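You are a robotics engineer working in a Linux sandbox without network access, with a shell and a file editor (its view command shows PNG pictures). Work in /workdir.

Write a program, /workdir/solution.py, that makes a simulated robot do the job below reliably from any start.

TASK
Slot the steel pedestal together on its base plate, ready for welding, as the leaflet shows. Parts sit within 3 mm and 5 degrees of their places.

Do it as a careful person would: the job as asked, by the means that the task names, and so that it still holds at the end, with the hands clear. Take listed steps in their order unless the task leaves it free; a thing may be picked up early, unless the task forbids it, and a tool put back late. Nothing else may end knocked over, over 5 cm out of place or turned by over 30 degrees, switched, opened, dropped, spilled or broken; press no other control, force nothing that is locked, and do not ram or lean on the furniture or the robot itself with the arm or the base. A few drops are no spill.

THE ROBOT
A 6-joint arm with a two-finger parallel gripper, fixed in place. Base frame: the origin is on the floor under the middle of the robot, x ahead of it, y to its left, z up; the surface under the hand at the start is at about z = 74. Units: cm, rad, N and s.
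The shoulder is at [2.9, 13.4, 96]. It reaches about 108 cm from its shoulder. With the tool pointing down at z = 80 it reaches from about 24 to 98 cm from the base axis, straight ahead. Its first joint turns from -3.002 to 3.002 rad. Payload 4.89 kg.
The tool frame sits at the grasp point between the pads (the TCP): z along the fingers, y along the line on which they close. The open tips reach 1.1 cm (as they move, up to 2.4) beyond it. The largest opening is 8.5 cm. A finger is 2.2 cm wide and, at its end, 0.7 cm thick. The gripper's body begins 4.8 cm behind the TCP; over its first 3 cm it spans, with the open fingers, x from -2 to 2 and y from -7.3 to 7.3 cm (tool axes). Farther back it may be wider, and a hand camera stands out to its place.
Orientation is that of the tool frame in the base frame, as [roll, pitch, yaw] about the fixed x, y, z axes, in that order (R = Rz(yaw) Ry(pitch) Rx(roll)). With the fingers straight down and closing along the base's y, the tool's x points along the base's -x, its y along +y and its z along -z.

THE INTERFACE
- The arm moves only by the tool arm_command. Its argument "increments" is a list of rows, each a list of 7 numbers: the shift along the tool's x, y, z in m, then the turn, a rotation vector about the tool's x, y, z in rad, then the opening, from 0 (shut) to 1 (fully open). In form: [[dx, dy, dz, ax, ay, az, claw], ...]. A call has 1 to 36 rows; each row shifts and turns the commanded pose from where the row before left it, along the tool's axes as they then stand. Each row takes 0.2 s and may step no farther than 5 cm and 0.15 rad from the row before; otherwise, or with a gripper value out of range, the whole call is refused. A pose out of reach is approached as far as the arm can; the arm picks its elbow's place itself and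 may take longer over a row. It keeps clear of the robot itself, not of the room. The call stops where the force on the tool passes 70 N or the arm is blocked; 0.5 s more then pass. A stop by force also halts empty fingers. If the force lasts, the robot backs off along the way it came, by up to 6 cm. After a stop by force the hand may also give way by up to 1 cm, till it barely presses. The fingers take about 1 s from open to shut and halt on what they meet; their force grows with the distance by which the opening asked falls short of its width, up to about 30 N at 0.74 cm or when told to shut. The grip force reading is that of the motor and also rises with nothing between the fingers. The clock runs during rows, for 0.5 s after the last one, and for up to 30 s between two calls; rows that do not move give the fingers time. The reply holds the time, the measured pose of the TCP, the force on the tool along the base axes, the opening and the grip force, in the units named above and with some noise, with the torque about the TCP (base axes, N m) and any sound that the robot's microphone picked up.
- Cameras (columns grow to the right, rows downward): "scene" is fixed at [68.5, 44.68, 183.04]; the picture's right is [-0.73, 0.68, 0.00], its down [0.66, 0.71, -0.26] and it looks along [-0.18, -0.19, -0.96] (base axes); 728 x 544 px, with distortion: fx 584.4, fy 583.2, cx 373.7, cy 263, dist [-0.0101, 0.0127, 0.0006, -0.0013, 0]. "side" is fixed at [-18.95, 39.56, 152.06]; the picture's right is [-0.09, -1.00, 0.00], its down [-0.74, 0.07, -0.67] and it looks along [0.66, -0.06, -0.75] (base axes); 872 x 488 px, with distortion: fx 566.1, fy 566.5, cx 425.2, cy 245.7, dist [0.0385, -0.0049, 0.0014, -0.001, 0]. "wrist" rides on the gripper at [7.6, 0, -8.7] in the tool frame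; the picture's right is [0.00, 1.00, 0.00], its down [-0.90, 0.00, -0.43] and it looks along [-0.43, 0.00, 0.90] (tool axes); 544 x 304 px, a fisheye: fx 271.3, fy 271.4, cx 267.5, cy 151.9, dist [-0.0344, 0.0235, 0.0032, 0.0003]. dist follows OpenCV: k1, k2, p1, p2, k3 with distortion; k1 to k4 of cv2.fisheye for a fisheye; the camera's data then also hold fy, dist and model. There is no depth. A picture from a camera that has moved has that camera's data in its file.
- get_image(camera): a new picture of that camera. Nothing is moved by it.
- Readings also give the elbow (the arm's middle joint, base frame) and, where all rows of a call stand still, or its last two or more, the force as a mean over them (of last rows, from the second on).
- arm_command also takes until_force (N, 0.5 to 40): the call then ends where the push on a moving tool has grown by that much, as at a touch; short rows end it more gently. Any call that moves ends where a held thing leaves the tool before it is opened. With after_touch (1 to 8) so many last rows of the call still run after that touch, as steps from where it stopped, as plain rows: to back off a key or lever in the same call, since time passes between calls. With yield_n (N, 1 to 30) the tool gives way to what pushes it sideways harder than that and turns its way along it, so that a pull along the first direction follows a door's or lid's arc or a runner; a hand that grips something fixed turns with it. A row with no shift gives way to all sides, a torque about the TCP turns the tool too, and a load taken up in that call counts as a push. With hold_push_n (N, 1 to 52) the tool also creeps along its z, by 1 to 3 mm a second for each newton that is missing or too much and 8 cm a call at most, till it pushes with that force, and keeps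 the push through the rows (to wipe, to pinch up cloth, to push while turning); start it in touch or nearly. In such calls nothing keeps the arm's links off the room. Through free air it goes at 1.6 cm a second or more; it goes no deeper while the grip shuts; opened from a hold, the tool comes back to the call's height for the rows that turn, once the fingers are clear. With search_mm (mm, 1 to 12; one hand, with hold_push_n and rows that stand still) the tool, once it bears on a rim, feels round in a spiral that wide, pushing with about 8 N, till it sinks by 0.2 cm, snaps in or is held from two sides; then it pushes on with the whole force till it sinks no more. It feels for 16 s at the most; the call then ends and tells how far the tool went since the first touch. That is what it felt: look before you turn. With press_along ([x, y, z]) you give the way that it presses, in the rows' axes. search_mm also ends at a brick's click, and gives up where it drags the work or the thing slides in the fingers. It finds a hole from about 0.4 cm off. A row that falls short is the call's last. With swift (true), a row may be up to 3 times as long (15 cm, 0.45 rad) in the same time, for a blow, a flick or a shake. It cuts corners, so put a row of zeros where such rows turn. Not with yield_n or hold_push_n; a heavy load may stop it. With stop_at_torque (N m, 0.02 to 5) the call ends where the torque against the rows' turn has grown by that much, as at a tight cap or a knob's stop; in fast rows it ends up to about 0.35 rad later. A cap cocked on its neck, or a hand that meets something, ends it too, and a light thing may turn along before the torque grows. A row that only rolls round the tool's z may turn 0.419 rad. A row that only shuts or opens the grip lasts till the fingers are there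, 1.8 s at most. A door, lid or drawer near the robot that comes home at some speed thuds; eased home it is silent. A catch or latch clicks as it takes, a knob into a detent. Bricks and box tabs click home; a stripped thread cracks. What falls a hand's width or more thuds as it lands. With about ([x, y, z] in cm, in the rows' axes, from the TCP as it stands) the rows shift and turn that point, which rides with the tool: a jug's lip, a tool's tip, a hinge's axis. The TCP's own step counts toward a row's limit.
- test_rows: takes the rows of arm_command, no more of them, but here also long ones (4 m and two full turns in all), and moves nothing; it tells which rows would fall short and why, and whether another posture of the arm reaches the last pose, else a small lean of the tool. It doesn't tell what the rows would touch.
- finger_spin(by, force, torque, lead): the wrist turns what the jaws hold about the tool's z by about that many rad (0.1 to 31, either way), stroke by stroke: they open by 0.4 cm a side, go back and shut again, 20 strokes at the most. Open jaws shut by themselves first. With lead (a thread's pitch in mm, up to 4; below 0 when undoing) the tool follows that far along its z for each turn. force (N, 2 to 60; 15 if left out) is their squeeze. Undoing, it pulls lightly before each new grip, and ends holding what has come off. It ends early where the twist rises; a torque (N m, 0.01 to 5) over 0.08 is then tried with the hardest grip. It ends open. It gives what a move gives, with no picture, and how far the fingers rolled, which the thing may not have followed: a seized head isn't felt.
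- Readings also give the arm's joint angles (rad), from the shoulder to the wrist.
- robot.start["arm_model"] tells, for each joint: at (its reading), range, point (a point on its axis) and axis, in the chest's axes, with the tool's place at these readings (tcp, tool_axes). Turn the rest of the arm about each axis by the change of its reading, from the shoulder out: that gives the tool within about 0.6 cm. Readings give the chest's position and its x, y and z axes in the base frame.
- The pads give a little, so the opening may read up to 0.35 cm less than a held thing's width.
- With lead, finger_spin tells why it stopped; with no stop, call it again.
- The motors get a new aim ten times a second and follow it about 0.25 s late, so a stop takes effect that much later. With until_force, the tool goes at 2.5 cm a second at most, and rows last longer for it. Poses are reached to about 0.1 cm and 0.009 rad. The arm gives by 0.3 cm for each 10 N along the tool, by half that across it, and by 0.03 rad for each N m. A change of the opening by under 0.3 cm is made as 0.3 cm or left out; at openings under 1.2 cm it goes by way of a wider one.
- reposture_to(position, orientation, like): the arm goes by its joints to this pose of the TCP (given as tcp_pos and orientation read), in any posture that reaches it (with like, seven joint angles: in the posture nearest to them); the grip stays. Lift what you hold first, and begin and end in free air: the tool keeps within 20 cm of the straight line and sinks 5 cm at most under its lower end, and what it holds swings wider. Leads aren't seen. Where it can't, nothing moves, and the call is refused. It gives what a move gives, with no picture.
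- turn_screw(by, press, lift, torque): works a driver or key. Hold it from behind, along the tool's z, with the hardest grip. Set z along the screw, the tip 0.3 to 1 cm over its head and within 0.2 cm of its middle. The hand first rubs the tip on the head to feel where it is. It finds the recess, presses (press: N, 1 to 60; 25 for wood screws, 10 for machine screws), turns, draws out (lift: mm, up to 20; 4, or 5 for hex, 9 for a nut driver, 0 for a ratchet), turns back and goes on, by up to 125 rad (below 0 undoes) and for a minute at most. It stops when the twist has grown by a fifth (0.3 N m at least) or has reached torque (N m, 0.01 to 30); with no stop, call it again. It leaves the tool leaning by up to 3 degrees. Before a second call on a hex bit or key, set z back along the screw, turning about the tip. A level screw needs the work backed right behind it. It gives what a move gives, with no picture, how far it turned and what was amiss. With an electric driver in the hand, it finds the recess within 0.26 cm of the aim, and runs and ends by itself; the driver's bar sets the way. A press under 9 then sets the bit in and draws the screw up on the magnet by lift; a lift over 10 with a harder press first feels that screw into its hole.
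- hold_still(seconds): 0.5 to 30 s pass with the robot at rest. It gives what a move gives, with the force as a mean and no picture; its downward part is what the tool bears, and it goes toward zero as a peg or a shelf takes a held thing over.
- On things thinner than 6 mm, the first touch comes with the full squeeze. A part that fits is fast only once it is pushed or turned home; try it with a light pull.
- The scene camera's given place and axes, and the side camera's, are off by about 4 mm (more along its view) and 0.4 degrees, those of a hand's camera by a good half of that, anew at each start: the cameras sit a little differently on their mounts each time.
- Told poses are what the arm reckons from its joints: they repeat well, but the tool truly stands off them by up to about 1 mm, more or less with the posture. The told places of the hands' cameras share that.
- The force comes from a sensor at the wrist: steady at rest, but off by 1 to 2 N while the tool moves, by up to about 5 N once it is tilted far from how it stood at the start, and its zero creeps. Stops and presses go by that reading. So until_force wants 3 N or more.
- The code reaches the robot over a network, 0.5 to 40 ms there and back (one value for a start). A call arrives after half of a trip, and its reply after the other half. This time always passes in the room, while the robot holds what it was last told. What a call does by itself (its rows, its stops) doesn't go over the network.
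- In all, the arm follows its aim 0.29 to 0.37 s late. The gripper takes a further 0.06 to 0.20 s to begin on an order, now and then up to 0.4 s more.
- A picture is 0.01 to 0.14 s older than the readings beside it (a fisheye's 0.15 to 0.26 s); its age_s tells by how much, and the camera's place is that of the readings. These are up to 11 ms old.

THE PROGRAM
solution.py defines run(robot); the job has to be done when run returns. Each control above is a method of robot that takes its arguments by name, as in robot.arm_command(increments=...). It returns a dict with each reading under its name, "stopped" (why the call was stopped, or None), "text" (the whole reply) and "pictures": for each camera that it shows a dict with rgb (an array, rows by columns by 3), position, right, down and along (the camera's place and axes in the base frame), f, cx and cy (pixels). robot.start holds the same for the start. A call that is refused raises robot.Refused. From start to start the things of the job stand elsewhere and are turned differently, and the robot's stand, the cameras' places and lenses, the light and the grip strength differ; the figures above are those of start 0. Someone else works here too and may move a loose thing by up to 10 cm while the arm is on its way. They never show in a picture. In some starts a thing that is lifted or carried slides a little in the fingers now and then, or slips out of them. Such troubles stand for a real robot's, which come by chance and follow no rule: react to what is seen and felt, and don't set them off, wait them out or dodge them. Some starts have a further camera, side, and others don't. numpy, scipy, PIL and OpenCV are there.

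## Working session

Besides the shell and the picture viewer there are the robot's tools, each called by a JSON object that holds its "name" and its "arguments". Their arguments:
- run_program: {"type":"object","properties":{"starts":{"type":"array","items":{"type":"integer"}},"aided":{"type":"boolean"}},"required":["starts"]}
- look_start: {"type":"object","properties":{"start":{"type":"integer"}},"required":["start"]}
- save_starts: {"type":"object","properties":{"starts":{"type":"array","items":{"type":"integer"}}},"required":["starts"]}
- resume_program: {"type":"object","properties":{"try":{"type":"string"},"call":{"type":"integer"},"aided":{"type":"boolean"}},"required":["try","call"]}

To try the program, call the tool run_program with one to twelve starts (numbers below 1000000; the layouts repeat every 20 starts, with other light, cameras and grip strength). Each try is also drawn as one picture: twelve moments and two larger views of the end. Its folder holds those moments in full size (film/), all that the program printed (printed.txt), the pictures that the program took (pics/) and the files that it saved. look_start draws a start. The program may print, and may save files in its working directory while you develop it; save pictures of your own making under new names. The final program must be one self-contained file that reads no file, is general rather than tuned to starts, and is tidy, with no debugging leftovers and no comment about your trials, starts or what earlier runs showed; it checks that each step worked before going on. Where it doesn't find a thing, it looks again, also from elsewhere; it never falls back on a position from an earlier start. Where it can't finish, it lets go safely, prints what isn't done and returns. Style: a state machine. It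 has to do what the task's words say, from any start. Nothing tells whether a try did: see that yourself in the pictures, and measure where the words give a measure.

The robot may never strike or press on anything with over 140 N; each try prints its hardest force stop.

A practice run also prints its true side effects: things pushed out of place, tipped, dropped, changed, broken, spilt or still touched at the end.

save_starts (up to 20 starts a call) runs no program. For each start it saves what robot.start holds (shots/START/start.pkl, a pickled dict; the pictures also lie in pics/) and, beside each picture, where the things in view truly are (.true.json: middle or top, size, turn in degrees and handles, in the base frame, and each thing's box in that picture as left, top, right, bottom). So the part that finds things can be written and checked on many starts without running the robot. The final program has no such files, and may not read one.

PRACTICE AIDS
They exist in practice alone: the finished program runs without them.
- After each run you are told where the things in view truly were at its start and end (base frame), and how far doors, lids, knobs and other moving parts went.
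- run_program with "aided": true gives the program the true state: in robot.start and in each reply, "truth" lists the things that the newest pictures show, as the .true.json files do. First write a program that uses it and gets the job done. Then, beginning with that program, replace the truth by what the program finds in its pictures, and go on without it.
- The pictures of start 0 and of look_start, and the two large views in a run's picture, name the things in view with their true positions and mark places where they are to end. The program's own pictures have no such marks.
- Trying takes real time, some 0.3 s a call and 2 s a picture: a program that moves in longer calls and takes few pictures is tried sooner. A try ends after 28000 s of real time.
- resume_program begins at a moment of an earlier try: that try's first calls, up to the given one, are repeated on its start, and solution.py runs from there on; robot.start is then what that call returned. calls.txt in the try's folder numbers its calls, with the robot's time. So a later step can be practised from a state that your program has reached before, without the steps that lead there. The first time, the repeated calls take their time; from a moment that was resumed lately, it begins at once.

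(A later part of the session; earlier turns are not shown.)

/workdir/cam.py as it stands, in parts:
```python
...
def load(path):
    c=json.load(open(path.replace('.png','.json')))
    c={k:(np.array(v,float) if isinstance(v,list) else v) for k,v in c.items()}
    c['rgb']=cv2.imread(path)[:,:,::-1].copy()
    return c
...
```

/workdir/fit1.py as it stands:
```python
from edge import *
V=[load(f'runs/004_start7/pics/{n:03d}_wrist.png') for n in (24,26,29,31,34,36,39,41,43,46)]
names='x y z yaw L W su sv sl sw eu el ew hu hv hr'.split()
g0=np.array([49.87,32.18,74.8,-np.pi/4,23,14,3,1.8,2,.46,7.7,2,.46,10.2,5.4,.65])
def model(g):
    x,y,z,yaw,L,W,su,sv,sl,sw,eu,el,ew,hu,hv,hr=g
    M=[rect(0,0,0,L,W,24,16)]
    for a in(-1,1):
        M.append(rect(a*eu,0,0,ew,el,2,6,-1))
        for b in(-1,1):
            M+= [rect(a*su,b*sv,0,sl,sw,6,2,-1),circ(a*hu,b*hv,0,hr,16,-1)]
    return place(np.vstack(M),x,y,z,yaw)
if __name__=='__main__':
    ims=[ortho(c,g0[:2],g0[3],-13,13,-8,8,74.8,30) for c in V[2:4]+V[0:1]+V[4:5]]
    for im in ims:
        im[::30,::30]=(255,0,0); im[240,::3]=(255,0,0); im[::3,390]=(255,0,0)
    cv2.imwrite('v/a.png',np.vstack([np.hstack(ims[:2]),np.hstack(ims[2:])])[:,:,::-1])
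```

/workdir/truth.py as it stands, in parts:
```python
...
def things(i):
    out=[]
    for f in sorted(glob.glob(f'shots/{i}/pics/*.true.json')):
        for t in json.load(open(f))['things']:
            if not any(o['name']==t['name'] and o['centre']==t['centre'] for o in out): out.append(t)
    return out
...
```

```bash
cd /workdir; cat fit5.py; echo ------; cat fit3.py; echo -----; cat truth.py mont.py; ls runs; ls runs/008_start7 | head -20; cat shots/0/pics/000_scene.json; head -c 2500 shots/0/pics/000_scene.true.json
```

```text
from fit2 import *
he=np.load('he7.npy')
L=lambda r,ns:[load(f'runs/{r}_start7/pics/{n:03d}_wrist.png') for n in ns]
def ring(g):
    x,y,z,ro,ri=g
    return place(np.vstack([circ(0,0,0,ro,24),circ(0,0,0,ri,16,-1)]),x,y,z,0)
g,_=bundle(L('004',(24,26,34,36)),ring,[37.2,24.3,76.5,1.25,.5],he,[4,3,2,1.5],False);print(g)
g,_=bundle(L('004',(24,26,34,36)),ring,[45.9,20.2,76.5,1.0,.45],he,[4,3,2,1.5],False);print(g)
# leaflet corners
P=lambda n,uv:(fix(L('003',[n])[0],he),np.array(uv)/1.4)
def T(*a): return tri([x[0] for x in a],[x[1] for x in a])
bl=T(P(15,(455,78)),P(17,(1340-762,90)),P(20,(671,531-426)),P(22,(1494-762,545-426)))
br=T(P(24,(310,937-852)),P(20,(88,536-426)),P(22,(944-762,521-426)))
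tl=T(P(4,(459,382)),P(8,(678,771-426)),P(10,(1500-762,750-426)))
tr=T(P(13,(312,1238-852)),P(10,(941-762,790-426)))
print(bl,br,tl,tr,np.linalg.norm(bl-br),np.linalg.norm(tl-bl),np.linalg.norm(tr-br),np.degrees(np.arctan2(np.linalg.norm((tl-bl)[:2]),(tl-bl)[2])),np.degrees(np.arctan2(np.linalg.norm((tr-br)[:2]),(tr-br)[2])))
------
from fit2 import *
he=np.array([0.1699,-0.3489,1.1693,0.0014,0.001,0.0061])
he[:3]-=np.array([0,-.43,.9025])*(74.8-73.621)
print(he); np.save('he7.npy',he)
L=lambda ns:[load(f'runs/004_start7/pics/{n:03d}_wrist.png') for n in ns]
def top(g):
    x,y,z,yaw,L,W,su,sv,sl,sw,eu,el,ew,hu,hr=g
    M=[rect(0,0,0,L,W,24,8)]
    for a in(-1,1):
        M+=[rect(a*eu,0,0,ew,el,2,6,-1),circ(a*hu,0,0,hr,16,-1)]
        for b in(-1,1): M+= [rect(a*su,b*sv,0,sl,sw,6,2,-1)]
    return place(np.vstack(M),x,y,z,yaw)
if __name__=='__main__':
    V=L((50,52,55))
    ims=[ortho(fix(c,he),[62.6,3.9],-np.pi/4,-13,13,-6,10,76.9,30) for c in V[1:2]]
    ims+=[ortho(fix(c,he),[62.6,3.9],-np.pi/4,-13,13,6,22,75.5,30) for c in L([61])]
    ims+=[ortho(fix(c,he),[62.6,3.9],-np.pi/4,-70,-44,-6,10,75.5,30) for c in L([77])]
    ims+=[ortho(fix(c,he),[62.6,3.9],-np.pi/4,-70,-44,6,22,80.4,30) for c in L([74])]
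    for im in ims:
        im[:]=255*(im/255.)**.7
        im[::30,::30]=(255,0,0); im[::3,390]=(255,0,0)
    cv2.imwrite('v/a.png',np.vstack([np.hstack(ims[:2]),np.hstack(ims[2:])])[:,:,::-1])
    g0=[62.6,3.9,76.9,-np.pi/4,17,5.6,2.75,2,1.65,.46,7.0,1.65,.44,2.75,.85]
    g,_=bundle(V,top,g0,he,[6,4,3,2,1.5,1.5],False,chan=lambda im:im[...,2])
    print(dict(zip('x,y,z,yaw,L,W,su,sv,sl,sw,eu,el,ew,hu,hr'.split(','),g.round(3).tolist())))
-----
import json, glob, numpy as np
def things(i):
    out=[]
    for f in sorted(glob.glob(f'shots/{i}/pics/*.true.json')):
        for t in json.load(open(f))['things']:
            if not any(o['name']==t['name'] and o['centre']==t['centre'] for o in out): out.append(t)
    return out
if __name__=='__main__':
  for i in range(20):
    T=things(i)
    tp=[t for t in T if t['name']=='slotted top plate'][0]
    webs=[t for t in T if t['name']=='long web']
    a=np.radians(tp['yaw']); R=np.array([[np.cos(a),np.sin(a)],[-np.sin(a),np.cos(a)]])
    print('---',i,len(T),tp['centre'],tp['yaw'])
    s=''
    for t in sorted(T,key=lambda t:t['name']):
        p=R@(np.array(t['centre'][:2])-tp['centre'][:2])
        s+=f"{t['name'][:2]}{t['name'].split()[-1][:2]}({p[0]:.1f},{p[1]:.1f},{t['centre'][2]},{t['yaw']-tp['yaw']:.0f}) "
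    print(s)
import sys,cv2,numpy as np
def mont(files,out,cols=2,scale=1.0,gamma=1.0):
    ims=[]
    for f in files:
        im=cv2.imread(f); 
        if gamma!=1: im=(255*(im/255.)**gamma).astype('u1')
        im=cv2.resize(im,None,fx=scale,fy=scale,interpolation=cv2.INTER_CUBIC); cv2.putText(im,f.split('/')[-1][:-4],(3,14),0,.5,(0,255,255),1); ims.append(im)
    H=max(i.shape[0] for i in ims);W=max(i.shape[1] for i in ims)
    ims=[np.pad(i,((0,H-i.shape[0]),(0,W-i.shape[1]),(0,0))) for i in ims]
    while len(ims)%cols: ims.append(ims[0]*0)
    cv2.imwrite(out,np.vstack([np.hstack(ims[i:i+cols]) for i in range(0,len(ims),cols)]))
if __name__=='__main__':
    mont(sys.argv[5:],sys.argv[1],int(sys.argv[2]),float(sys.argv[3]),float(sys.argv[4]))
002_start7
003_start7
004_start7
005_start7
006_start7
007_start7
008_start7
calls.txt
film
film.png
pics
printed.txt
solution.py
{"position": [68.5, 44.68, 183.04], "right": [-0.7316, 0.6818, 0.0], "down": [0.6577, 0.7058, -0.2633], "along": [-0.1795, -0.1926, -0.9647], "f": 584.4, "cx": 373.7, "cy": 263.0, "fy": 583.2, "dist": [-0.0101, 0.0127, 0.0006, -0.0013, 0], "model": "radial", "age_s": 0.087}{"time_s": 0.0, "things": [{"name": "long web", "centre": [31.1, 60.8, 77.7], "size": [15.0, 0.4, 6.4], "yaw": -45.0, "tilt": 0, "foot_top_z": [74.5, 80.9], "box": [544, 336, 637, 344]}, {"name": "long web", "centre": [27.6, 57.3, 77.7], "size": [15.0, 0.4, 6.4], "yaw": -45.0, "tilt": 0, "foot_top_z": [74.5, 80.9], "box": [543, 309, 635, 318]}, {"name": "cross rib", "centre": [68.2, 23.7, 76.9], "size": [11.0, 0.4, 5.0], "yaw": -45.0, "tilt": 0, "foot_top_z": [74.4, 79.4], "box": [271, 329, 331, 337]}, {"name": "cross rib", "centre": [64.7, 20.2, 76.9], "size": [11.0, 0.4, 5.0], "yaw": -45.0, "tilt": 0, "foot_top_z": [74.4, 79.4],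 "box": [273, 302, 332, 310]}, {"name": "cross rib", "centre": [61.2, 16.6, 76.9], "size": [11.0, 0.4, 5.0], "yaw": -45.0, "tilt": 0, "foot_top_z": [74.4, 79.4], "box": [275, 275, 334, 285]}, {"name": "end plate", "centre": [19.1, 55.9, 77.4], "size": [5.8, 0.4, 5.9], "yaw": -45.0, "tilt": 0, "foot_top_z": [74.5, 80.4], "box": [592, 272, 633, 281]}, {"name": "end plate", "centre": [26.2, 48.8, 77.4], "size": [5.8, 0.4, 5.9], "yaw": -45.0, "tilt": 0, "foot_top_z": [74.5, 80.4], "box": [539, 270, 579, 280]}, {"name": "slotted top plate", "centre": [59.0, 7.4, 76.6], "size": [17.0, 5.6, 0.5], "yaw": -45.0, "tilt": 0, "foot_top_z": [76.4, 76.9], "box": [234, 224, 325, 255]}, {"name": "wide bush", "centre": [40.1, 27.2, 75.2], "size": [2.5, 2.5, 2.5], "yaw": -39.0, "tilt": 0, "foot_top_z": [74.0, 76.5], "box": [415, 240, 429, 255]}, {"name": "wide bush", "centre": [86.4, 7.1, 75.2], "size": [2.5, 2.5, 2.5], "yaw": -88.0, "tilt": 0, "foot_top_z": [74.0, 76.5], "box": [160, 329, 176, 344]}, {"name": "lifting lug", "centre": [15.2, 50.6, 76.8], "size": [3.0, 0.4, 3.8], "yaw": -45.0, "tilt": 0, "foot_top_z": [74.9, 78.7], "box": [592, 241, 611, 248]}, {"name": "lifting lug", "centre": [20.9, 44.9, 76.8], "size": [3.0, 0.4, 3.8], "yaw": -45.0, "tilt": 0, "foot_top_z": [74.9, 78.7], "box": [550, 240, 569, 247]}, {"name": "corner boss", "centre": [71.1, 5.9, 75.7], "size": [2.0, 2.0, 2.5], "yaw": 56.0, "tilt": 0, "foot_top_z": [74.5, 77.0], "box": [221, 270, 233, 283]}, {"name": "corner boss", "centre": [80.8, 6.1, 75.2], "size": [2.0, 2.0, 2.5], "yaw": -143.0, "tilt": 0, "foot_top_z": [74.0, 76.5], "box": [181, 306, 195, 318]}, {"name": "corner boss", "centre": [85.6, 30.2, 75.2], "size": [2.0, 2.0, 2.5], "yaw": 44.0, "tilt": 0, "foot_top_z": [74.0, 76.5], "box": [245, 422, 258, 433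]}, {"name": "corner boss", "centre": [50.5, 5.0, 75.2], "si
```

View /workdir/start0/pics/000_scene.png

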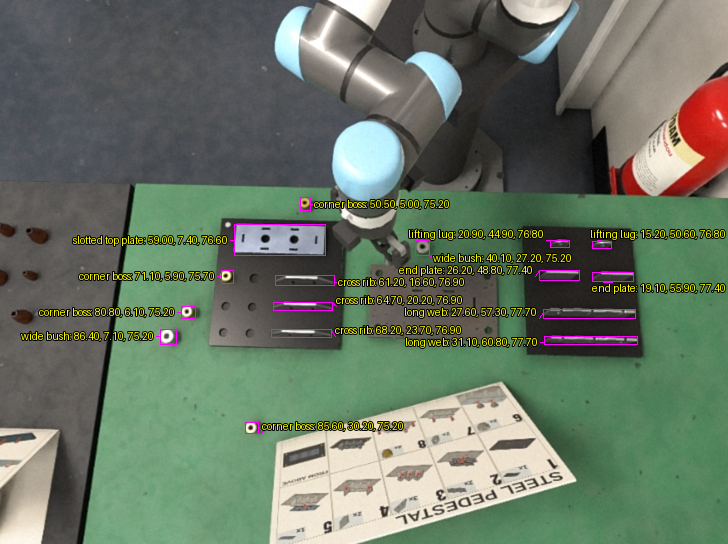

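```bash
cd /workdir; cat fit2.py; cat fit4.py; python3 mont.py v/a.png 4 0.68 0.8 shots/{0,1,2,3,4,5,6,7,8,9,10,11}/pics/000_scene.png;  python3 mont.py v/b.png 4 0.68 0.8 shots/{12,13,14,15,16,17,18,19}/pics/000_scene.png; cat runs/008_start7/printed.txt | grep '#' | head -90
```

```text
from fit1 import *
np.set_printoptions(precision=4,suppress=True,linewidth=150)
def bundle(V,model,g0,he,ks,free_he=True,chan=lambda im:im[...,0],fixed=(),pol=1,thr=6):
    g=np.array(g0,float); he=np.array(he,float); G=[chan(c['rgb'].astype(float)) for c in V]
    n=len(g); w=np.zeros(n); w[list(fixed)]=1e4; w+=.3; he0=he.copy()
    for k in ks:
        M=model(g); obs=[measure(fix(c,he),M,k,cv2.GaussianBlur(gr,(0,0),max(.4,k/5)),thr,pol) for c,gr in zip(V,G)]
        def res(x,parts=False):
            M=model(x[:n]); r=[((project(fix(c,x[n:]),M[:,:3])-q)*nn).sum(1)[ok] for c,(q,nn,ok) in zip(V,obs)]
            if parts: return r
            return np.concatenate(r)
        x=np.r_[g,he]
        for it in range(5):
            r=res(x); J=np.stack([(res(x+1e-5*e)-r)/1e-5 for e in np.eye(len(x))],1)
            W=1/(1+(r/max(.25,k/4))**2)
            P=np.r_[w,np.array([1,1,1,60,60,60])*(1 if free_he else 1e4)]
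            x=x-np.linalg.solve(J.T@(J*W[:,None])+np.diag(P**2),J.T@(W*r)+P**2*(x-np.r_[g0,he0]))
        g,he=x[:n],x[n:]
    print('rms',[round(float(np.median(abs(r))),2) for r in res(x,True)],[int(o[2].sum()) for o in obs])
    return g,he
if __name__=='__main__':
    g0=np.array([49.87,32.18,74.8,-np.pi/4,24,14,3,2,2.04,.44,7.77,2.04,.44,10.3,5.2,.72])
    g,he=bundle(V,model,g0,np.zeros(6),[8,8,5],fixed=range(4,16))
    print(g[:4],he)
    g,he=bundle(V,model,g,he,[3,2,1.5,1.5])
    print(dict(zip(names,g.round(3).tolist())),np.degrees(g[3]),he)
    np.save('he7.npy',he)
    for c in V:
        g2,_=bundle([c],model,g,he,[1.5,1.5],False,fixed=range(4,16)); print((g2-g)[:4])
from fit3 import *
he[:3]+=np.array([0,-.43,.9025])*(75.0-74.8); print(he); np.save('he7.npy',he)
O=np.array([62.464,3.794]); yw=-0.7866
Rz=np.array([[np.cos(yw),-np.sin(yw)],[np.sin(yw),np.cos(yw)]])
Wp=lambda u,v: O+Rz@[u,v]
def show(names,g): print(dict(zip(names.split(','),g.round(3).tolist())),'uv',(Rz.T@(g[:2]-O)).round(3))
def web(g):
    x,y,z,yaw,L,T,ru,sw,tu,tl,th=g
    M=[]
    for s in(-1,1):
        for a,b,h in((sw/2,tu-tl/2,0),(tu-tl/2,tu+tl/2,th),(tu+tl/2,ru-sw/2,0),(ru+sw/2,L/2,0)):
            M.append(rect(s*(a+b)/2,0,h,b-a,T,5,2))
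    return place(np.vstack(M),x,y,z,yaw)
def flat(g):
    x,y,z,yaw,L,T=g
    return place(rect(0,0,0,L,T,12,2),x,y,z,yaw)
def rack(g):
    x,y,z,yaw,L,W=g
    return place(rect(0,0,0,L,W,24,24),x,y,z,yaw)
gr=lambda im:im.mean(2)
if __name__=='__main__':
  print('base uv',Rz.T@(np.array([49.388,32.439])-O))
  for v in(13,18):
    g,_=bundle(L((69,74,79,77,82,72)) ,web,[*Wp(-57.5,v),80.4,yw,15,.4,5.5,.45,2.75,1.6,.5],he,[3,3,2,1.5,1.5],False,chan=gr,thr=12); show('x,y,z,yaw,L,T,ru,sw,tu,tl,th',g)
  for v in(8,13,18):
    g,_=bundle(L((59,61,64)) ,flat,[*Wp(-5,v),79.4,yw,5.5,.4],he,[3,3,2,1.5,1.5],False,chan=gr,thr=12); show('x,y,z,yaw,L,T',g)
  for u in(-62.5,-52.5):
    g,_=bundle(L((69,72,77,79,82)) ,flat,[*Wp(u,6),80.4,yw,5.8,.4],he,[3,3,2,1.5,1.5],False,chan=gr,thr=12); show('x,y,z,yaw,L,T',g)
  ch=lambda im:(im[...,0]+im[...,2])/2-im[...,1]
  g,_=bundle(L((50,52,55,59,61,64)) ,rack,[*Wp(0,7.9),75.4,yw,23.5,25],he,[8,6,3,3,2,1.5,1.5],False,chan=ch,thr=6); show('x,y,z,yaw,L,T',g)
  g,_=bundle(L((69,72,74,77,79,82)) ,rack,[*Wp(-57.5,8.2),75.4,yw,20.6,25],he,[8,6,3,3,2,1.5,1.5],False,chan=ch,thr=6); show('x,y,z,yaw,L,T',g)
  def holes(g):
    x,y,z,yaw,u1,u2,v1,v2,v3,r1,r2,bu,bv,br=g
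    M=[circ(u,v,0,r,16,-1) for u in(u1,u2) for v,r in((v1,r1),(v2,r2),(v3,r2))]+[circ(s*bu,bv,.3,br,12) for s in(-1,1)]
    return place(np.vstack(M),x,y,z,yaw)
  g,_=bundle(L((50,52,55,59,61,64)) ,holes,[*O,75.4,yw,4.5,9.5,7.5,13,18,.9,.75,9.8,-2.8,.55],he,[6,3,3,2,1.5,1.5],False,chan=gr,thr=6,fixed=(0,1,3)); show('x,y,z,yaw,u1,u2,v1,v2,v3,r1,r2,bu,bv,br',g)
# settled [-27.99   1.93  84.14] 2
# gripped [-28.     2.    79.65] 0.38
# settled [8.000e-02 1.990e+00 8.085e+01] 2
# touched [4.00e-02 1.94e+00 8.02e+01] wanted 0 2 79.2 [0.1, -0.5, -2.2] [0.07, -0.01, 0.0]
# search stopped in row 3: it sank and bears again, or is held from two sides; the commanded pose is now the measured one [-6.000e-02  2.050e+00  7.928e+01] [3.133, 0.002, 2.352] [-0.21, -0.58, 4.77] 29.5
# settled [-28.02   7.01  84.07] 2
# gripped [-28.02   7.04  79.58] 0.38
# settled [-3.000e-02 -1.990e+00  8.075e+01] 1
# touched [-7.000e-02 -1.950e+00  7.918e+01] wanted 0 -2 79.2 [0.9, 0.2, -2.1] [0.07, -0.01, 0.01]
# settled [24.43 -3.03 83.  ] 2
# gripped [24.49 -2.97 78.57] 0.38
# settled [ 0.000e+00 -3.000e-02  8.486e+01] 2
# touched [2.000e-02 5.000e-02 7.915e+01] wanted 0 0 79.2 [-0.8, -0.1, 0.9] [0.02, -0.1, -0.01]
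# settled [24.44  2.   83.06] 2
# gripped [24.49  2.05 78.57] 0.38
# settled [-5.490e+00 -1.000e-02  8.491e+01] 0
# touched [-5.49  0.   79.19] wanted -5.5 0 79.2 [-0.4, 0.2, 0.3] [-0.01, -0.07, -0.01]
# settled [24.49  7.03 83.17] 2
# gripped [24.46  7.05 78.63] 0.38
# settled [ 5.55  0.   84.94] 2
# touched [5.510e+00 6.000e-02 7.923e+01] wanted 5.5 0 79.2 [-0.7, 0.3, 0.1] [0.0, -0.15, 0.0]
# settled [-22.97  -5.    83.98] 1
# gripped [-22.95  -4.98  79.49] 0.38
# settled [ 7.770e+00 -2.000e-02  8.495e+01] 0
# touched [ 7.760e+00 -2.000e-02  8.001e+01] wanted 7.75 0 79.2 [-0.9, 0.4, 0.1] [-0.05, -0.16, -0.01]
# search stopped in row 3: it sank and bears again, or is held from two sides; the commanded pose is now the measured one [ 7.8   0.13 79.09] [3.138, 0.002, -2.36] [-1.2, 0.15, 6.14] 177.1
# settled [-33.01  -5.07  83.99] 0
# gripped [-33.02  -4.99  79.52] 0.38
# settled [-7.800e+00  7.000e-02  8.496e+01] 2
# touched [-7.8   0.11 79.13] wanted -7.75 0 79.2 [-0.2, 0.3, 0.3] [-0.04, -0.04, -0.01]
# settled [ 31.01 -11.02  82.24] 0
# gripped [ 31.02 -11.    77.79] 5.6
# settled [1.540e+00 3.000e-02 8.249e+01] 2
# touched [1.570e+00 6.000e-02 8.138e+01] wanted 1.5 0 81.4 [-0.4, 0.0, -1.8] [-0.06, -0.11, -0.03]
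# settled [ -2.87 -14.38  81.82] 0
# gripped [ -2.9  -14.41  77.36] 2.5
# settled [ -2.94 -14.41  81.86] 1
# gripped [ -2.87 -14.44  77.33] 2.5
# settled [-2.770e+00  3.000e-02  8.454e+01] 1
# touched [-2.750e+00  8.000e-02  8.295e+01] wanted -2.75 0 82.9 [0.0, -0.3, 0.9] [0.03, -0.02, -0.01]
# settled [44.12  5.57 81.92] 1
# gripped [44.13  5.53 77.39] 2.5
# settled [44.13  5.46 81.91] 2
# gripped [44.08  5.51 77.39] 2.5
# settled [ 2.77e+00 -1.00e-02  8.45e+01] 0
# touched [ 2.770e+00 -2.000e-02  8.294e+01] wanted 2.75 0 82.9 [0.4, 0.2, 1.0] [-0.02, 0.01, -0.01]
# settled [-24.01 -11.59  82.54] 2
# gripped [-23.94 -11.49  78.07] 0.38
# settled [ 6.980e+00 -4.000e-02  8.438e+01] 2
# touched [ 7.   -0.   83.14] wanted 7 0 83.2 [0.0, 0.3, 0.6] [0.01, -0.12, -0.01]
# settled [-32.01 -11.5   82.55] 2
# gripped [-32.01 -11.47  78.08] 0.38
# settled [-7.060e+00 -2.000e-02  8.429e+01] 2
# touched [-6.980e+00  4.000e-02  8.317e+01] wanted -7 0 83.2 [0.0, -0.2, 0.7] [0.03, -0.1, 0.01]
# settled [ 12.54 -16.83  82.  ] 1
# gripped [ 12.49 -16.78  77.52] 1.98
# settled [ 12.51 -16.76  81.94] 0
# gripped [ 12.5  -16.82  77.48] 1.98
# settled [10.26 -5.2  79.1 ] 0
# touched [10.3  -5.13 77.59] wanted 10.3 -5.2 77.6 [0.6, -0.1, 1.3] [0.06, -0.04, 0.01]
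# settled [  6.19 -11.09  81.98] 1
# gripped [  6.18 -11.13  77.51] 1.95
# settled [  6.24 -11.1   81.94] 2
# gripped [  6.22 -11.13  77.48] 1.95
# settled [-10.3   -5.25  79.14] 2
# touched [-10.29  -5.17  77.57] wanted -10.3 -5.2 77.6 [-0.1, 0.2, 1.2] [0.03, -0.09, 0.02]
# settled [50.72  4.81 81.91] 2
# gripped [50.73  4.84 77.44] 1.95
# settled [50.74  4.8  81.88] 1
# gripped [50.69  4.79 77.42] 1.95
# settled [10.29  5.19 79.12] 1
# touched [10.32  5.26 77.49] wanted 10.3 5.2 77.6 [-0.3, 0.1, 0.7] [0.02, -0.11, 0.0]
# settled [32.27 17.56 81.91] 0
# gripped [32.27 17.56 77.46] 1.98
# settled [32.28 17.51 81.87] 1
# gripped [32.29 17.54 77.41] 1.98
# settled [-10.29   5.17  79.04] 0
# touched [-10.32   5.22  77.52] wanted -10.3 5.2 77.6 [0.5, 0.2, 1.1] [0.03, -0.04, -0.01]
```

View /workdir/v/a.png

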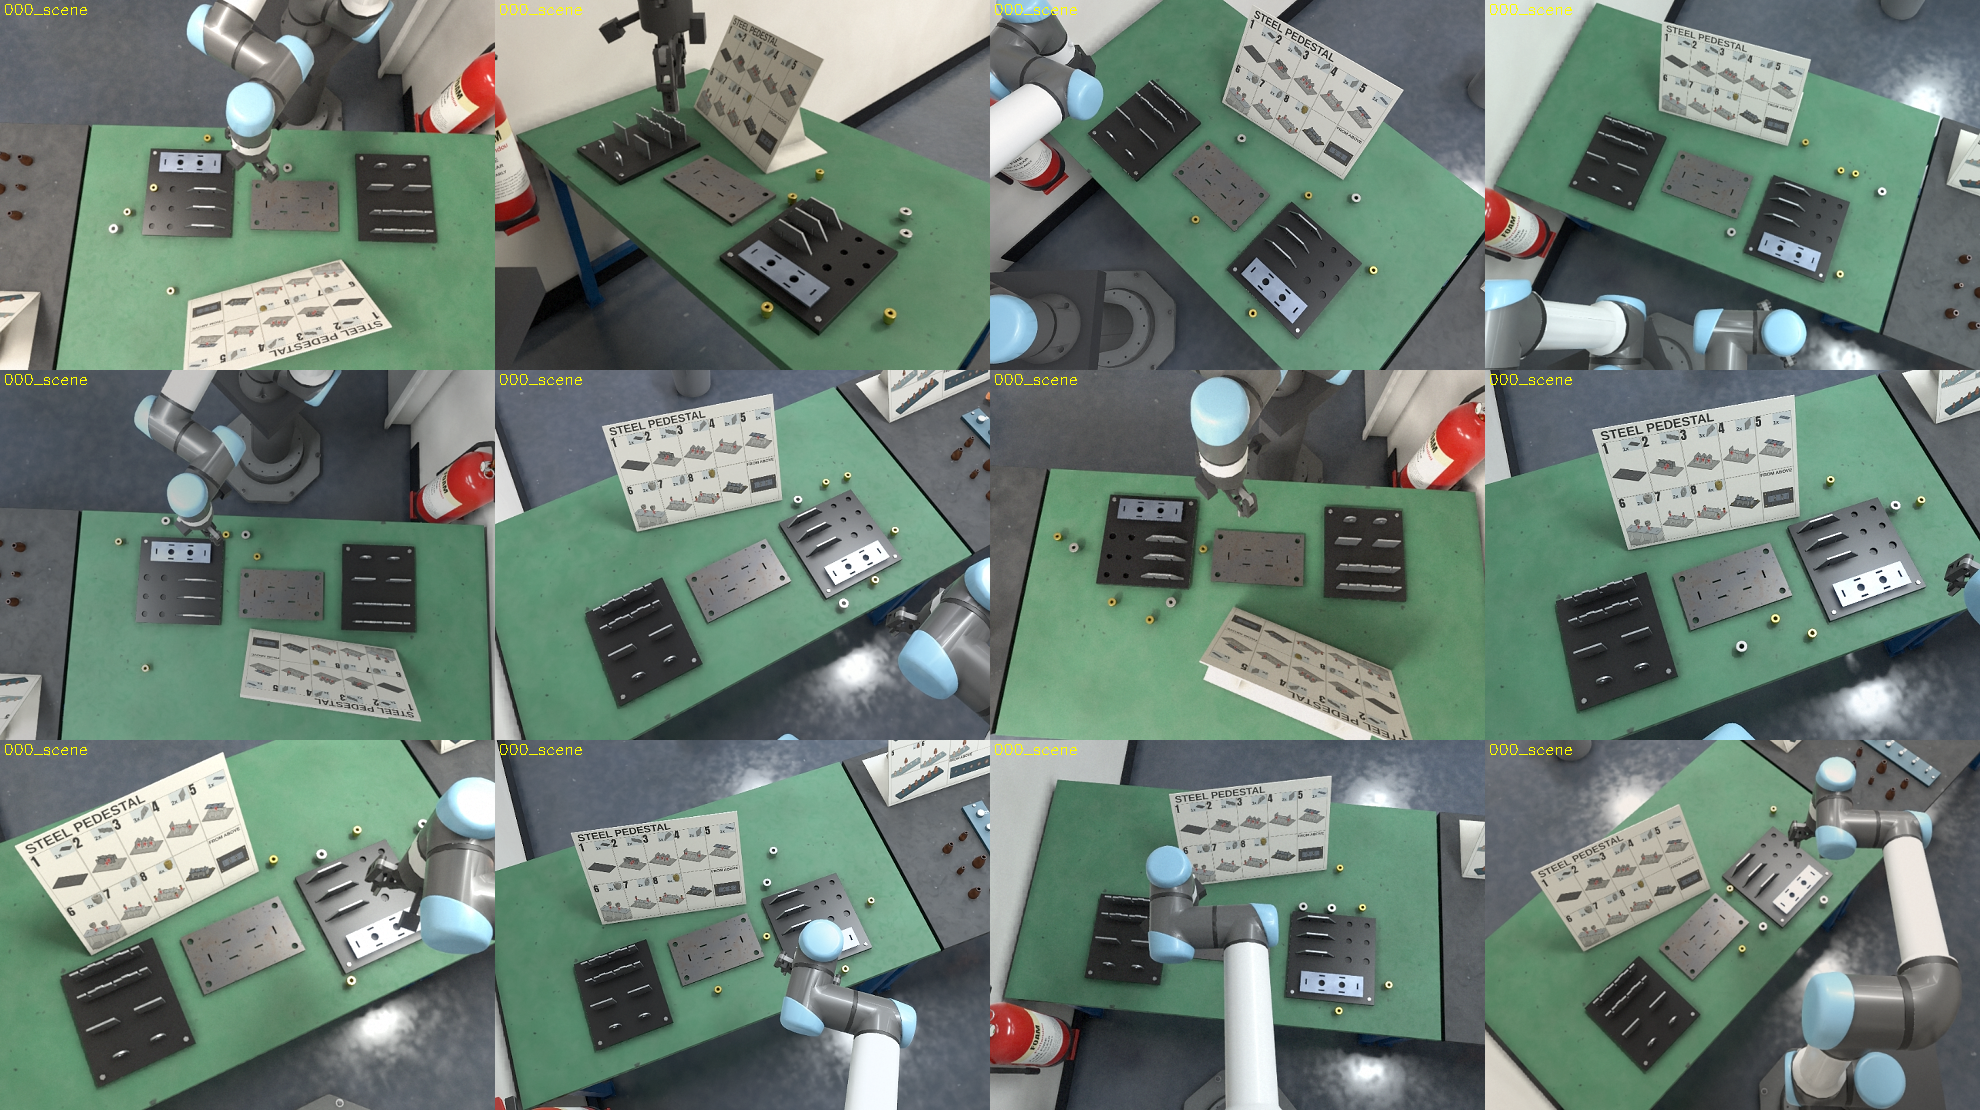

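View /workdir/v/b.png

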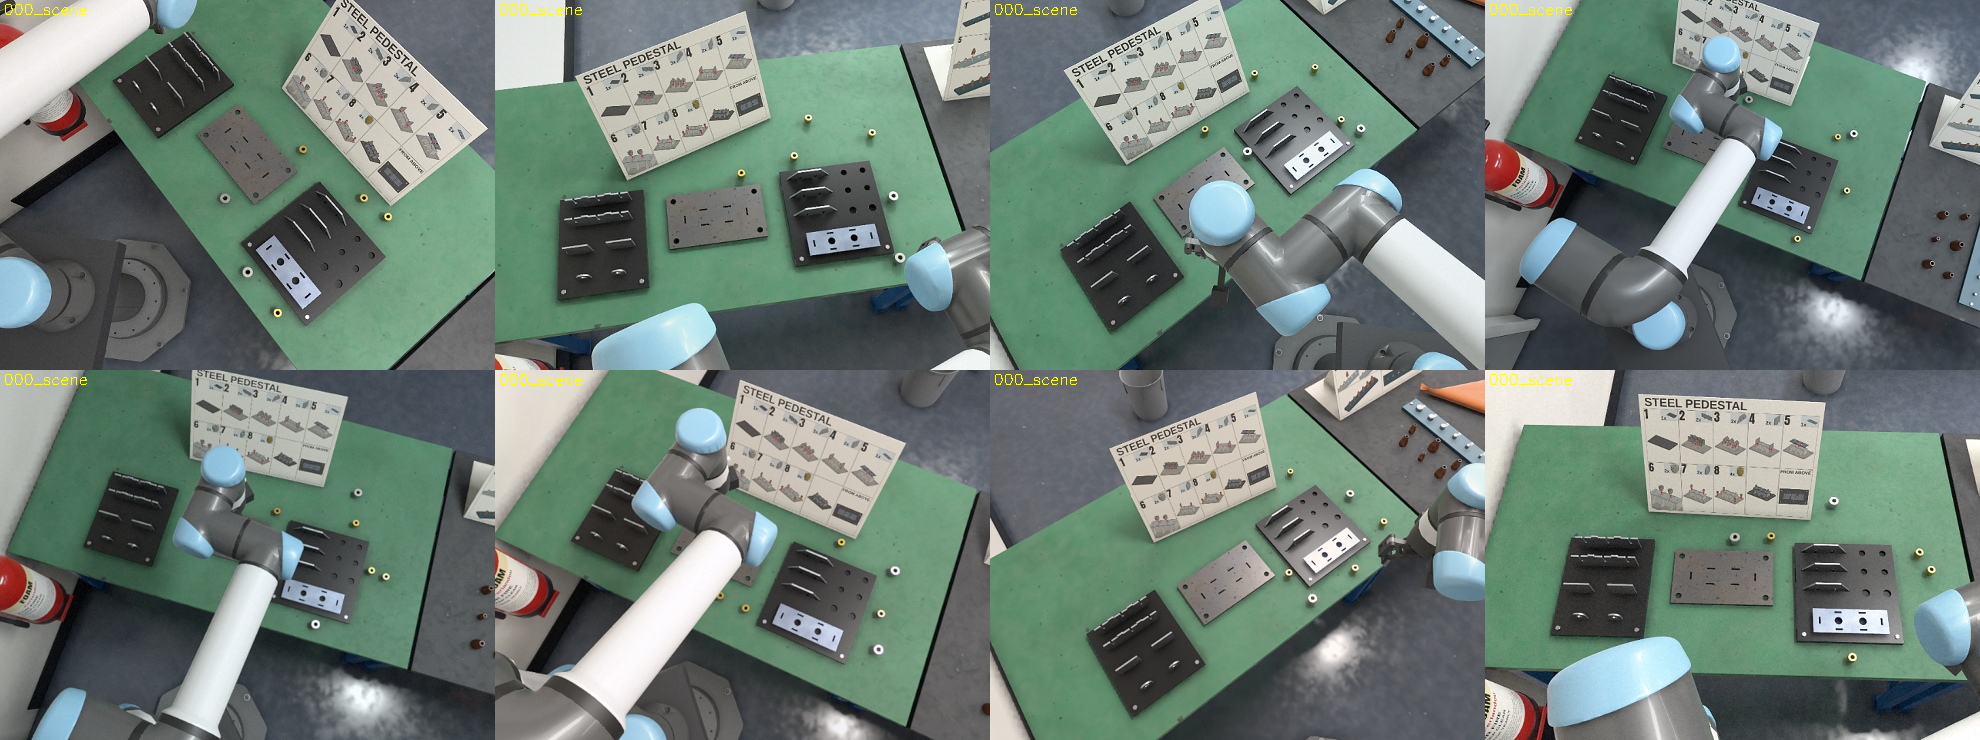

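```bash
cd /workdir; cat fit1.py; python3 - <<'E'
import pickle,numpy as np
for i in range(20):
    s=pickle.load(open(f'shots/{i}/start.pkl','rb'))
    p=s['pictures']
    print(i,s['tcp_pos'],s['orientation'],{k:(np.round(v['position']).tolist(),v['rgb'].shape[:2],round(v['f'])) for k,v in p.items()})
print(s.keys()); print(p['wrist'].keys()); print(s['arm_model'])
E
```

```text
from edge import *
V=[load(f'runs/004_start7/pics/{n:03d}_wrist.png') for n in (24,26,29,31,34,36,39,41,43,46)]
names='x y z yaw L W su sv sl sw eu el ew hu hv hr'.split()
g0=np.array([49.87,32.18,74.8,-np.pi/4,23,14,3,1.8,2,.46,7.7,2,.46,10.2,5.4,.65])
def model(g):
    x,y,z,yaw,L,W,su,sv,sl,sw,eu,el,ew,hu,hv,hr=g
    M=[rect(0,0,0,L,W,24,16)]
    for a in(-1,1):
        M.append(rect(a*eu,0,0,ew,el,2,6,-1))
        for b in(-1,1):
            M+= [rect(a*su,b*sv,0,sl,sw,6,2,-1),circ(a*hu,b*hv,0,hr,16,-1)]
    return place(np.vstack(M),x,y,z,yaw)
if __name__=='__main__':
    ims=[ortho(c,g0[:2],g0[3],-13,13,-8,8,74.8,30) for c in V[2:4]+V[0:1]+V[4:5]]
    for im in ims:
        im[::30,::30]=(255,0,0); im[240,::3]=(255,0,0); im[::3,390]=(255,0,0)
    cv2.imwrite('v/a.png',np.vstack([np.hstack(ims[:2]),np.hstack(ims[2:])])[:,:,::-1])
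0 [50.6, 24.14, 97.59] [3.141, 0.0, -3.141] {'scene': ([68.0, 45.0, 183.0], (544, 728), 584), 'wrist': ([43.0, 24.0, 106.0], (304, 544), 271), 'side': ([-19.0, 40.0, 152.0], (488, 872), 566)}
1 [41.65, 23.73, 107.31] [3.141, 0.002, -3.141] {'scene': ([53.0, -41.0, 137.0], (544, 728), 657), 'wrist': ([34.0, 24.0, 116.0], (304, 544), 271), 'side': ([108.0, -16.0, 137.0], (488, 872), 470)}
2 [15.59, 51.5, 97.55] [3.141, 0.0, -3.14] {'scene': ([52.0, -1.0, 179.0], (544, 728), 591), 'wrist': ([8.0, 51.0, 106.0], (304, 544), 271), 'side': ([79.0, -43.0, 138.0], (488, 872), 558)}
3 [44.35, -3.48, 100.75] [-3.14, 0.0, 3.142] {'scene': ([38.0, -2.0, 217.0], (544, 728), 733), 'wrist': ([37.0, -4.0, 109.0], (304, 544), 271), 'side': ([82.0, -32.0, 150.0], (488, 872), 486)}
4 [50.47, 24.45, 99.62] [3.142, 0.0, 3.141] {'scene': ([59.0, 51.0, 220.0], (544, 728), 733), 'wrist': ([43.0, 24.0, 108.0], (304, 544), 271), 'side': ([52.0, -51.0, 117.0], (488, 872), 651)}
5 [43.03, -3.7, 99.71] [-3.142, 0.0, 3.141] {'scene': ([16.0, 21.0, 178.0], (544, 728), 622), 'wrist': ([35.0, -4.0, 108.0], (304, 544), 271), 'side': ([64.0, -35.0, 160.0], (488, 872), 521)}
6 [48.38, 28.25, 106.48] [-3.142, 0.0, 3.141] {'scene': ([67.0, 55.0, 182.0], (544, 728), 614), 'wrist': ([41.0, 28.0, 115.0], (304, 544), 271), 'side': ([49.0, -53.0, 137.0], (488, 872), 590)}
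7 [53.25, -9.57, 107.26] [3.142, 0.0, 3.141] {'scene': ([15.0, 14.0, 180.0], (544, 728), 720), 'wrist': ([46.0, -10.0, 116.0], (304, 544), 271), 'side': ([101.0, 44.0, 165.0], (488, 872), 526)}
8 [52.07, 20.96, 103.08] [3.142, 0.003, 3.14] {'scene': ([14.0, 34.0, 180.0], (544, 728), 733), 'wrist': ([44.0, 21.0, 112.0], (304, 544), 271), 'side': ([120.0, 50.0, 148.0], (488, 872), 561)}
9 [52.16, 20.58, 99.45] [3.142, 0.0, 3.141] {'scene': ([22.0, 21.0, 210.0], (544, 728), 733), 'wrist': ([44.0, 21.0, 108.0], (304, 544), 271), 'side': ([119.0, 77.0, 150.0], (488, 872), 593)}
10 [26.61, 49.32, 104.74] [3.141, 0.0, -3.14] {'scene': ([15.0, 14.0, 212.0], (544, 728), 733), 'wrist': ([19.0, 49.0, 113.0], (304, 544), 271), 'side': ([91.0, -54.0, 153.0], (488, 872), 651)}
11 [63.3, 9.48, 104.08] [-3.142, 0.0, -3.141] {'scene': ([3.0, 32.0, 215.0], (544, 728), 733), 'wrist': ([56.0, 10.0, 113.0], (304, 544), 271), 'side': ([48.0, -51.0, 145.0], (488, 872), 651)}
12 [23.16, 58.89, 102.35] [-3.141, 0.0, -3.14] {'scene': ([49.0, 3.0, 176.0], (544, 728), 620), 'wrist': ([16.0, 59.0, 111.0], (304, 544), 271), 'side': ([53.0, -68.0, 165.0], (488, 872), 651)}
13 [55.13, -12.23, 101.38] [-3.142, 0.0, -3.141] {'scene': ([19.0, 5.0, 186.0], (544, 728), 701), 'wrist': ([48.0, -12.0, 110.0], (304, 544), 271), 'side': ([111.0, -52.0, 181.0], (488, 872), 651)}
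14 [23.92, 39.5, 104.36] [-3.141, 0.0, -3.14] {'scene': ([10.0, 35.0, 178.0], (544, 728), 591), 'wrist': ([16.0, 40.0, 113.0], (304, 544), 271), 'side': ([55.0, -29.0, 154.0], (488, 872), 513)}
15 [41.41, 43.06, 104.73] [3.141, 0.0, -3.142] {'scene': ([26.0, -0.0, 218.0], (544, 728), 691), 'wrist': ([34.0, 43.0, 113.0], (304, 544), 271), 'side': ([43.0, -77.0, 160.0], (488, 872), 651)}
16 [38.84, 43.56, 107.37] [-3.141, 0.0, -3.14] {'scene': ([26.0, 9.0, 216.0], (544, 728), 733), 'wrist': ([31.0, 44.0, 116.0], (304, 544), 271), 'side': ([82.0, -17.0, 152.0], (488, 872), 469)}
17 [35.94, 40.48, 98.63] [3.142, 0.0, -3.141] {'scene': ([29.0, 2.0, 181.0], (544, 728), 606), 'wrist': ([28.0, 41.0, 107.0], (304, 544), 271), 'side': ([49.0, -78.0, 163.0], (488, 872), 651)}
18 [55.72, 6.49, 102.39] [-3.142, 0.002, -3.142] {'scene': ([17.0, 35.0, 178.0], (544, 728), 574), 'wrist': ([48.0, 6.0, 111.0], (304, 544), 271), 'side': ([68.0, -77.0, 154.0], (488, 872), 651)}
19 [55.01, -5.36, 102.84] [3.14, 0.0, 3.141] {'scene': ([16.0, 4.0, 179.0], (544, 728), 687), 'wrist': ([48.0, -5.0, 112.0], (304, 544), 271), 'side': ([-30.0, 37.0, 152.0], (488, 872), 542)}
dict_keys(['stopped', 'text', 'clock', 'tcp_pos', 'orientation', 'contact_force', 'moment', 'width', 'grip_force', 'joint angles', 'elbow', 'chest position', 'chest axes', 'pictures', 'arm_model'])
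dict_keys(['position', 'right', 'down', 'along', 'f', 'cx', 'cy', 'fy', 'dist', 'model', 'age_s', 'rgb'])
{'at': [-0.38502, -0.00052, 0.0, 1.8682, 1.8675, 1.56923, -0.3845], 'range': [[-2.96706, 2.96706], [-1.65806, 1.95477], [0.0, 0.0], [0.03491, 2.86234], [-1.15192, 4.76475], [-2.96706, 2.96706], [-3.05433, 3.05433]], 'point': [[6.0, 0.0, 0.0], [11.18, 12.79, 0.0], [11.18, 12.79, 0.0], [6.24, 0.66, 42.5], [40.98, -13.42, 31.04], [45.75, -1.65, 31.04], [55.03, -5.39, 21.04]], 'axis': [[0.0, 0.0, 1.0], [0.3756, 0.9268, 0.0], [0.0, 0.0, 0.0], [0.3756, 0.9268, 0.0], [-0.3756, -0.9268, 0.0], [-0.9268, 0.3756, 0.0], [0.0005, 0.0014, -1.0]], 'slides': [False, False, False, False, False, False, False], 'tcp': [55.03, -5.37, 6.83], 'tool_axes': [[-1.0, 0.0005, -0.0005], [0.0005, 1.0, 0.0014], [0.0005, 0.0014, -1.0]]}
```

```bash
cd /workdir; ls runs/008_start7/pics/*.png | sed 's/.*\///' | tr '\n' ' '; echo; head -30 runs/008_start7/calls.txt | cut -c1-200; python3 - <<'E'
from truth import things
for i in range(20):
    T=things(i); print(i,sorted(set((t['name'][:9],t['centre'][2]) for t in T)))
E
```

```text
000_scene.png 000_side.png 000_wrist.png 008_wrist.png 012_wrist.png 017_wrist.png 022_wrist.png 026_wrist.png 030_wrist.png 038_wrist.png 042_wrist.png 047_wrist.png 050_wrist.png 055_wrist.png 063_wrist.png 067_wrist.png 072_wrist.png 077_wrist.png 082_wrist.png 090_wrist.png 094_wrist.png 099_wrist.png 101_wrist.png 106_wrist.png 114_wrist.png 118_wrist.png 123_wrist.png 127_wrist.png 132_wrist.png 138_wrist.png 141_wrist.png 146_wrist.png 148_wrist.png 152_wrist.png 155_wrist.png 159_wrist.png 163_wrist.png 167_wrist.png 173_wrist.png 177_wrist.png 182_wrist.png 185_wrist.png 190_wrist.png 195_wrist.png 200_wrist.png 204_wrist.png 207_wrist.png 216_wrist.png 219_wrist.png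 224_wrist.png 227_wrist.png 231_wrist.png 237_wrist.png 240_wrist.png 251_wrist.png 254_wrist.png 258_wrist.png 260_wrist.png 265_wrist.png 272_wrist.png 275_wrist.png 280_wrist.png 285_wrist.png 289_wrist.png 297_wrist.png 300_wrist.png 304_wrist.png 310_wrist.png 314_wrist.png 319_wrist.png 322_wrist.png 330_wrist.png 333_wrist.png 337_wrist.png 339_wrist.png 344_wrist.png 349_wrist.png 352_wrist.png 363_wrist.png 366_wrist.png 370_wrist.png 375_wrist.png 380_wrist.png 387_wrist.png 390_wrist.png 399_wrist.png 402_wrist.png 406_wrist.png 409_wrist.png 413_wrist.png 418_wrist.png 421_wrist.png 429_wrist.png 432_wrist.png 436_wrist.png 439_wrist.png 443_wrist.png 446_wrist.png 447_side.png 
1 1.5 s arm_command
2 5.6 s arm_command
3 7.0 s arm_command
4 8.1 s arm_command
5 9.1 s arm_command
6 10.1 s arm_command
7 10.1 s get_image
8 12.5 s arm_command
9 14.3 s arm_command
10 14.3 s get_image
11 15.8 s arm_command
12 17.0 s arm_command
13 19.0 s arm_command
14 19.0 s get_image
15 20.6 s arm_command
16 21.6 s arm_command
17 22.6 s arm_command
18 23.6 s arm_command
19 23.6 s get_image
20 25.2 s arm_command
21 29.5 s arm_command
22 29.5 s get_image
23 31.3 s arm_command
24 32.7 s arm_command
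25 32.7 s get_image
26 34.0 s arm_command
27 36.2 s arm_command
28 37.6 s arm_command
29 38.6 s arm_command
30 39.6 s arm_command
0 [('corner bo', 75.2), ('corner bo', 75.7), ('cross rib', 76.9), ('end plate', 77.4), ('lifting l', 76.8), ('long web', 77.7), ('slotted t', 76.6), ('wide bush', 75.2)]
1 [('corner bo', 75.2), ('cross rib', 76.9), ('end plate', 77.4), ('lifting l', 76.8), ('long web', 77.7), ('slotted t', 76.6), ('wide bush', 75.2)]
2 [('corner bo', 75.2), ('cross rib', 76.9), ('end plate', 77.4), ('lifting l', 76.8), ('long web', 77.7), ('slotted t', 76.6), ('wide bush', 75.2)]
3 [('corner bo', 75.2), ('cross rib', 76.9), ('end plate', 77.4), ('lifting l', 76.8), ('long web', 77.7), ('slotted t', 76.6), ('wide bush', 75.2)]
4 [('corner bo', 75.2), ('cross rib', 76.9), ('end plate', 77.4), ('lifting l', 76.8), ('long web', 77.7), ('slotted t', 76.6), ('wide bush', 75.2)]
5 [('corner bo', 75.2), ('cross rib', 76.9), ('end plate', 77.4), ('lifting l', 76.8), ('long web', 77.7), ('slotted t', 76.6), ('wide bush', 75.2)]
6 [('corner bo', 75.2), ('cross rib', 76.9), ('end plate', 77.4), ('lifting l', 76.8), ('long web', 77.7), ('slotted t', 76.6), ('wide bush', 75.2)]
7 [('corner bo', 75.2), ('cross rib', 76.9), ('end plate', 77.4), ('lifting l', 76.8), ('long web', 77.7), ('slotted t', 76.6), ('wide bush', 75.2)]
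8 [('corner bo', 75.2), ('cross rib', 76.9), ('end plate', 77.4), ('lifting l', 76.8), ('long web', 77.7), ('slotted t', 76.6), ('wide bush', 75.2)]
9 [('corner bo', 75.2), ('cross rib', 76.9), ('end plate', 77.4), ('lifting l', 76.8), ('long web', 77.7), ('slotted t', 76.6), ('wide bush', 75.2)]
10 [('corner bo', 75.2), ('cross rib', 76.9), ('end plate', 77.4), ('lifting l', 76.8), ('long web', 77.7), ('slotted t', 76.6), ('wide bush', 75.2)]
11 [('corner bo', 75.2), ('cross rib', 76.9), ('end plate', 77.4), ('lifting l', 76.8), ('long web', 77.7), ('slotted t', 76.6), ('wide bush', 75.2)]
12 [('corner bo', 75.2), ('cross rib', 76.9), ('end plate', 77.4), ('lifting l', 76.8), ('long web', 77.7), ('slotted t', 76.6), ('wide bush', 75.2)]
13 [('corner bo', 75.2), ('cross rib', 76.9), ('end plate', 77.4), ('lifting l', 76.8), ('long web', 77.7), ('slotted t', 76.6), ('wide bush', 75.2)]
14 [('corner bo', 75.2), ('cross rib', 76.9), ('end plate', 77.4), ('lifting l', 76.8), ('long web', 77.7), ('slotted t', 76.6), ('wide bush', 75.2)]
15 [('corner bo', 75.2), ('cross rib', 76.9), ('end plate', 77.4), ('lifting l', 76.8), ('long web', 77.7), ('slotted t', 76.6), ('wide bush', 75.2)]
16 [('corner bo', 75.2), ('cross rib', 76.9), ('end plate', 77.4), ('lifting l', 76.8), ('long web', 77.7), ('slotted t', 76.6), ('wide bush', 75.2)]
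17 [('corner bo', 75.2), ('cross rib', 76.9), ('end plate', 77.4), ('lifting l', 76.8), ('long web', 77.7), ('slotted t', 76.6), ('wide bush', 75.2)]
18 [('corner bo', 75.2), ('cross rib', 76.9), ('end plate', 77.4), ('lifting l', 76.8), ('long web', 77.7), ('slotted t', 76.6), ('wide bush', 75.2)]
19 [('corner bo', 75.2), ('cross rib', 76.9), ('end plate', 77.4), ('lifting l', 76.8), ('long web', 77.7), ('slotted t', 76.6), ('wide bush', 75.2)]
```

```bash
cd /workdir; P=runs/008_start7/pics; python3 mont.py v/a.png 4 0.9 0.75 $P/{008,012,017,022,063,067,072,077,138,141,146,148,280,285,289,297}_wrist.png; python3 mont.py v/b.png 4 0.9 0.75 $P/{195,200,204,207,216,219,227,231,237,240,300,304,310,314,352,366}_wrist.png
```

```text
(no output)
```

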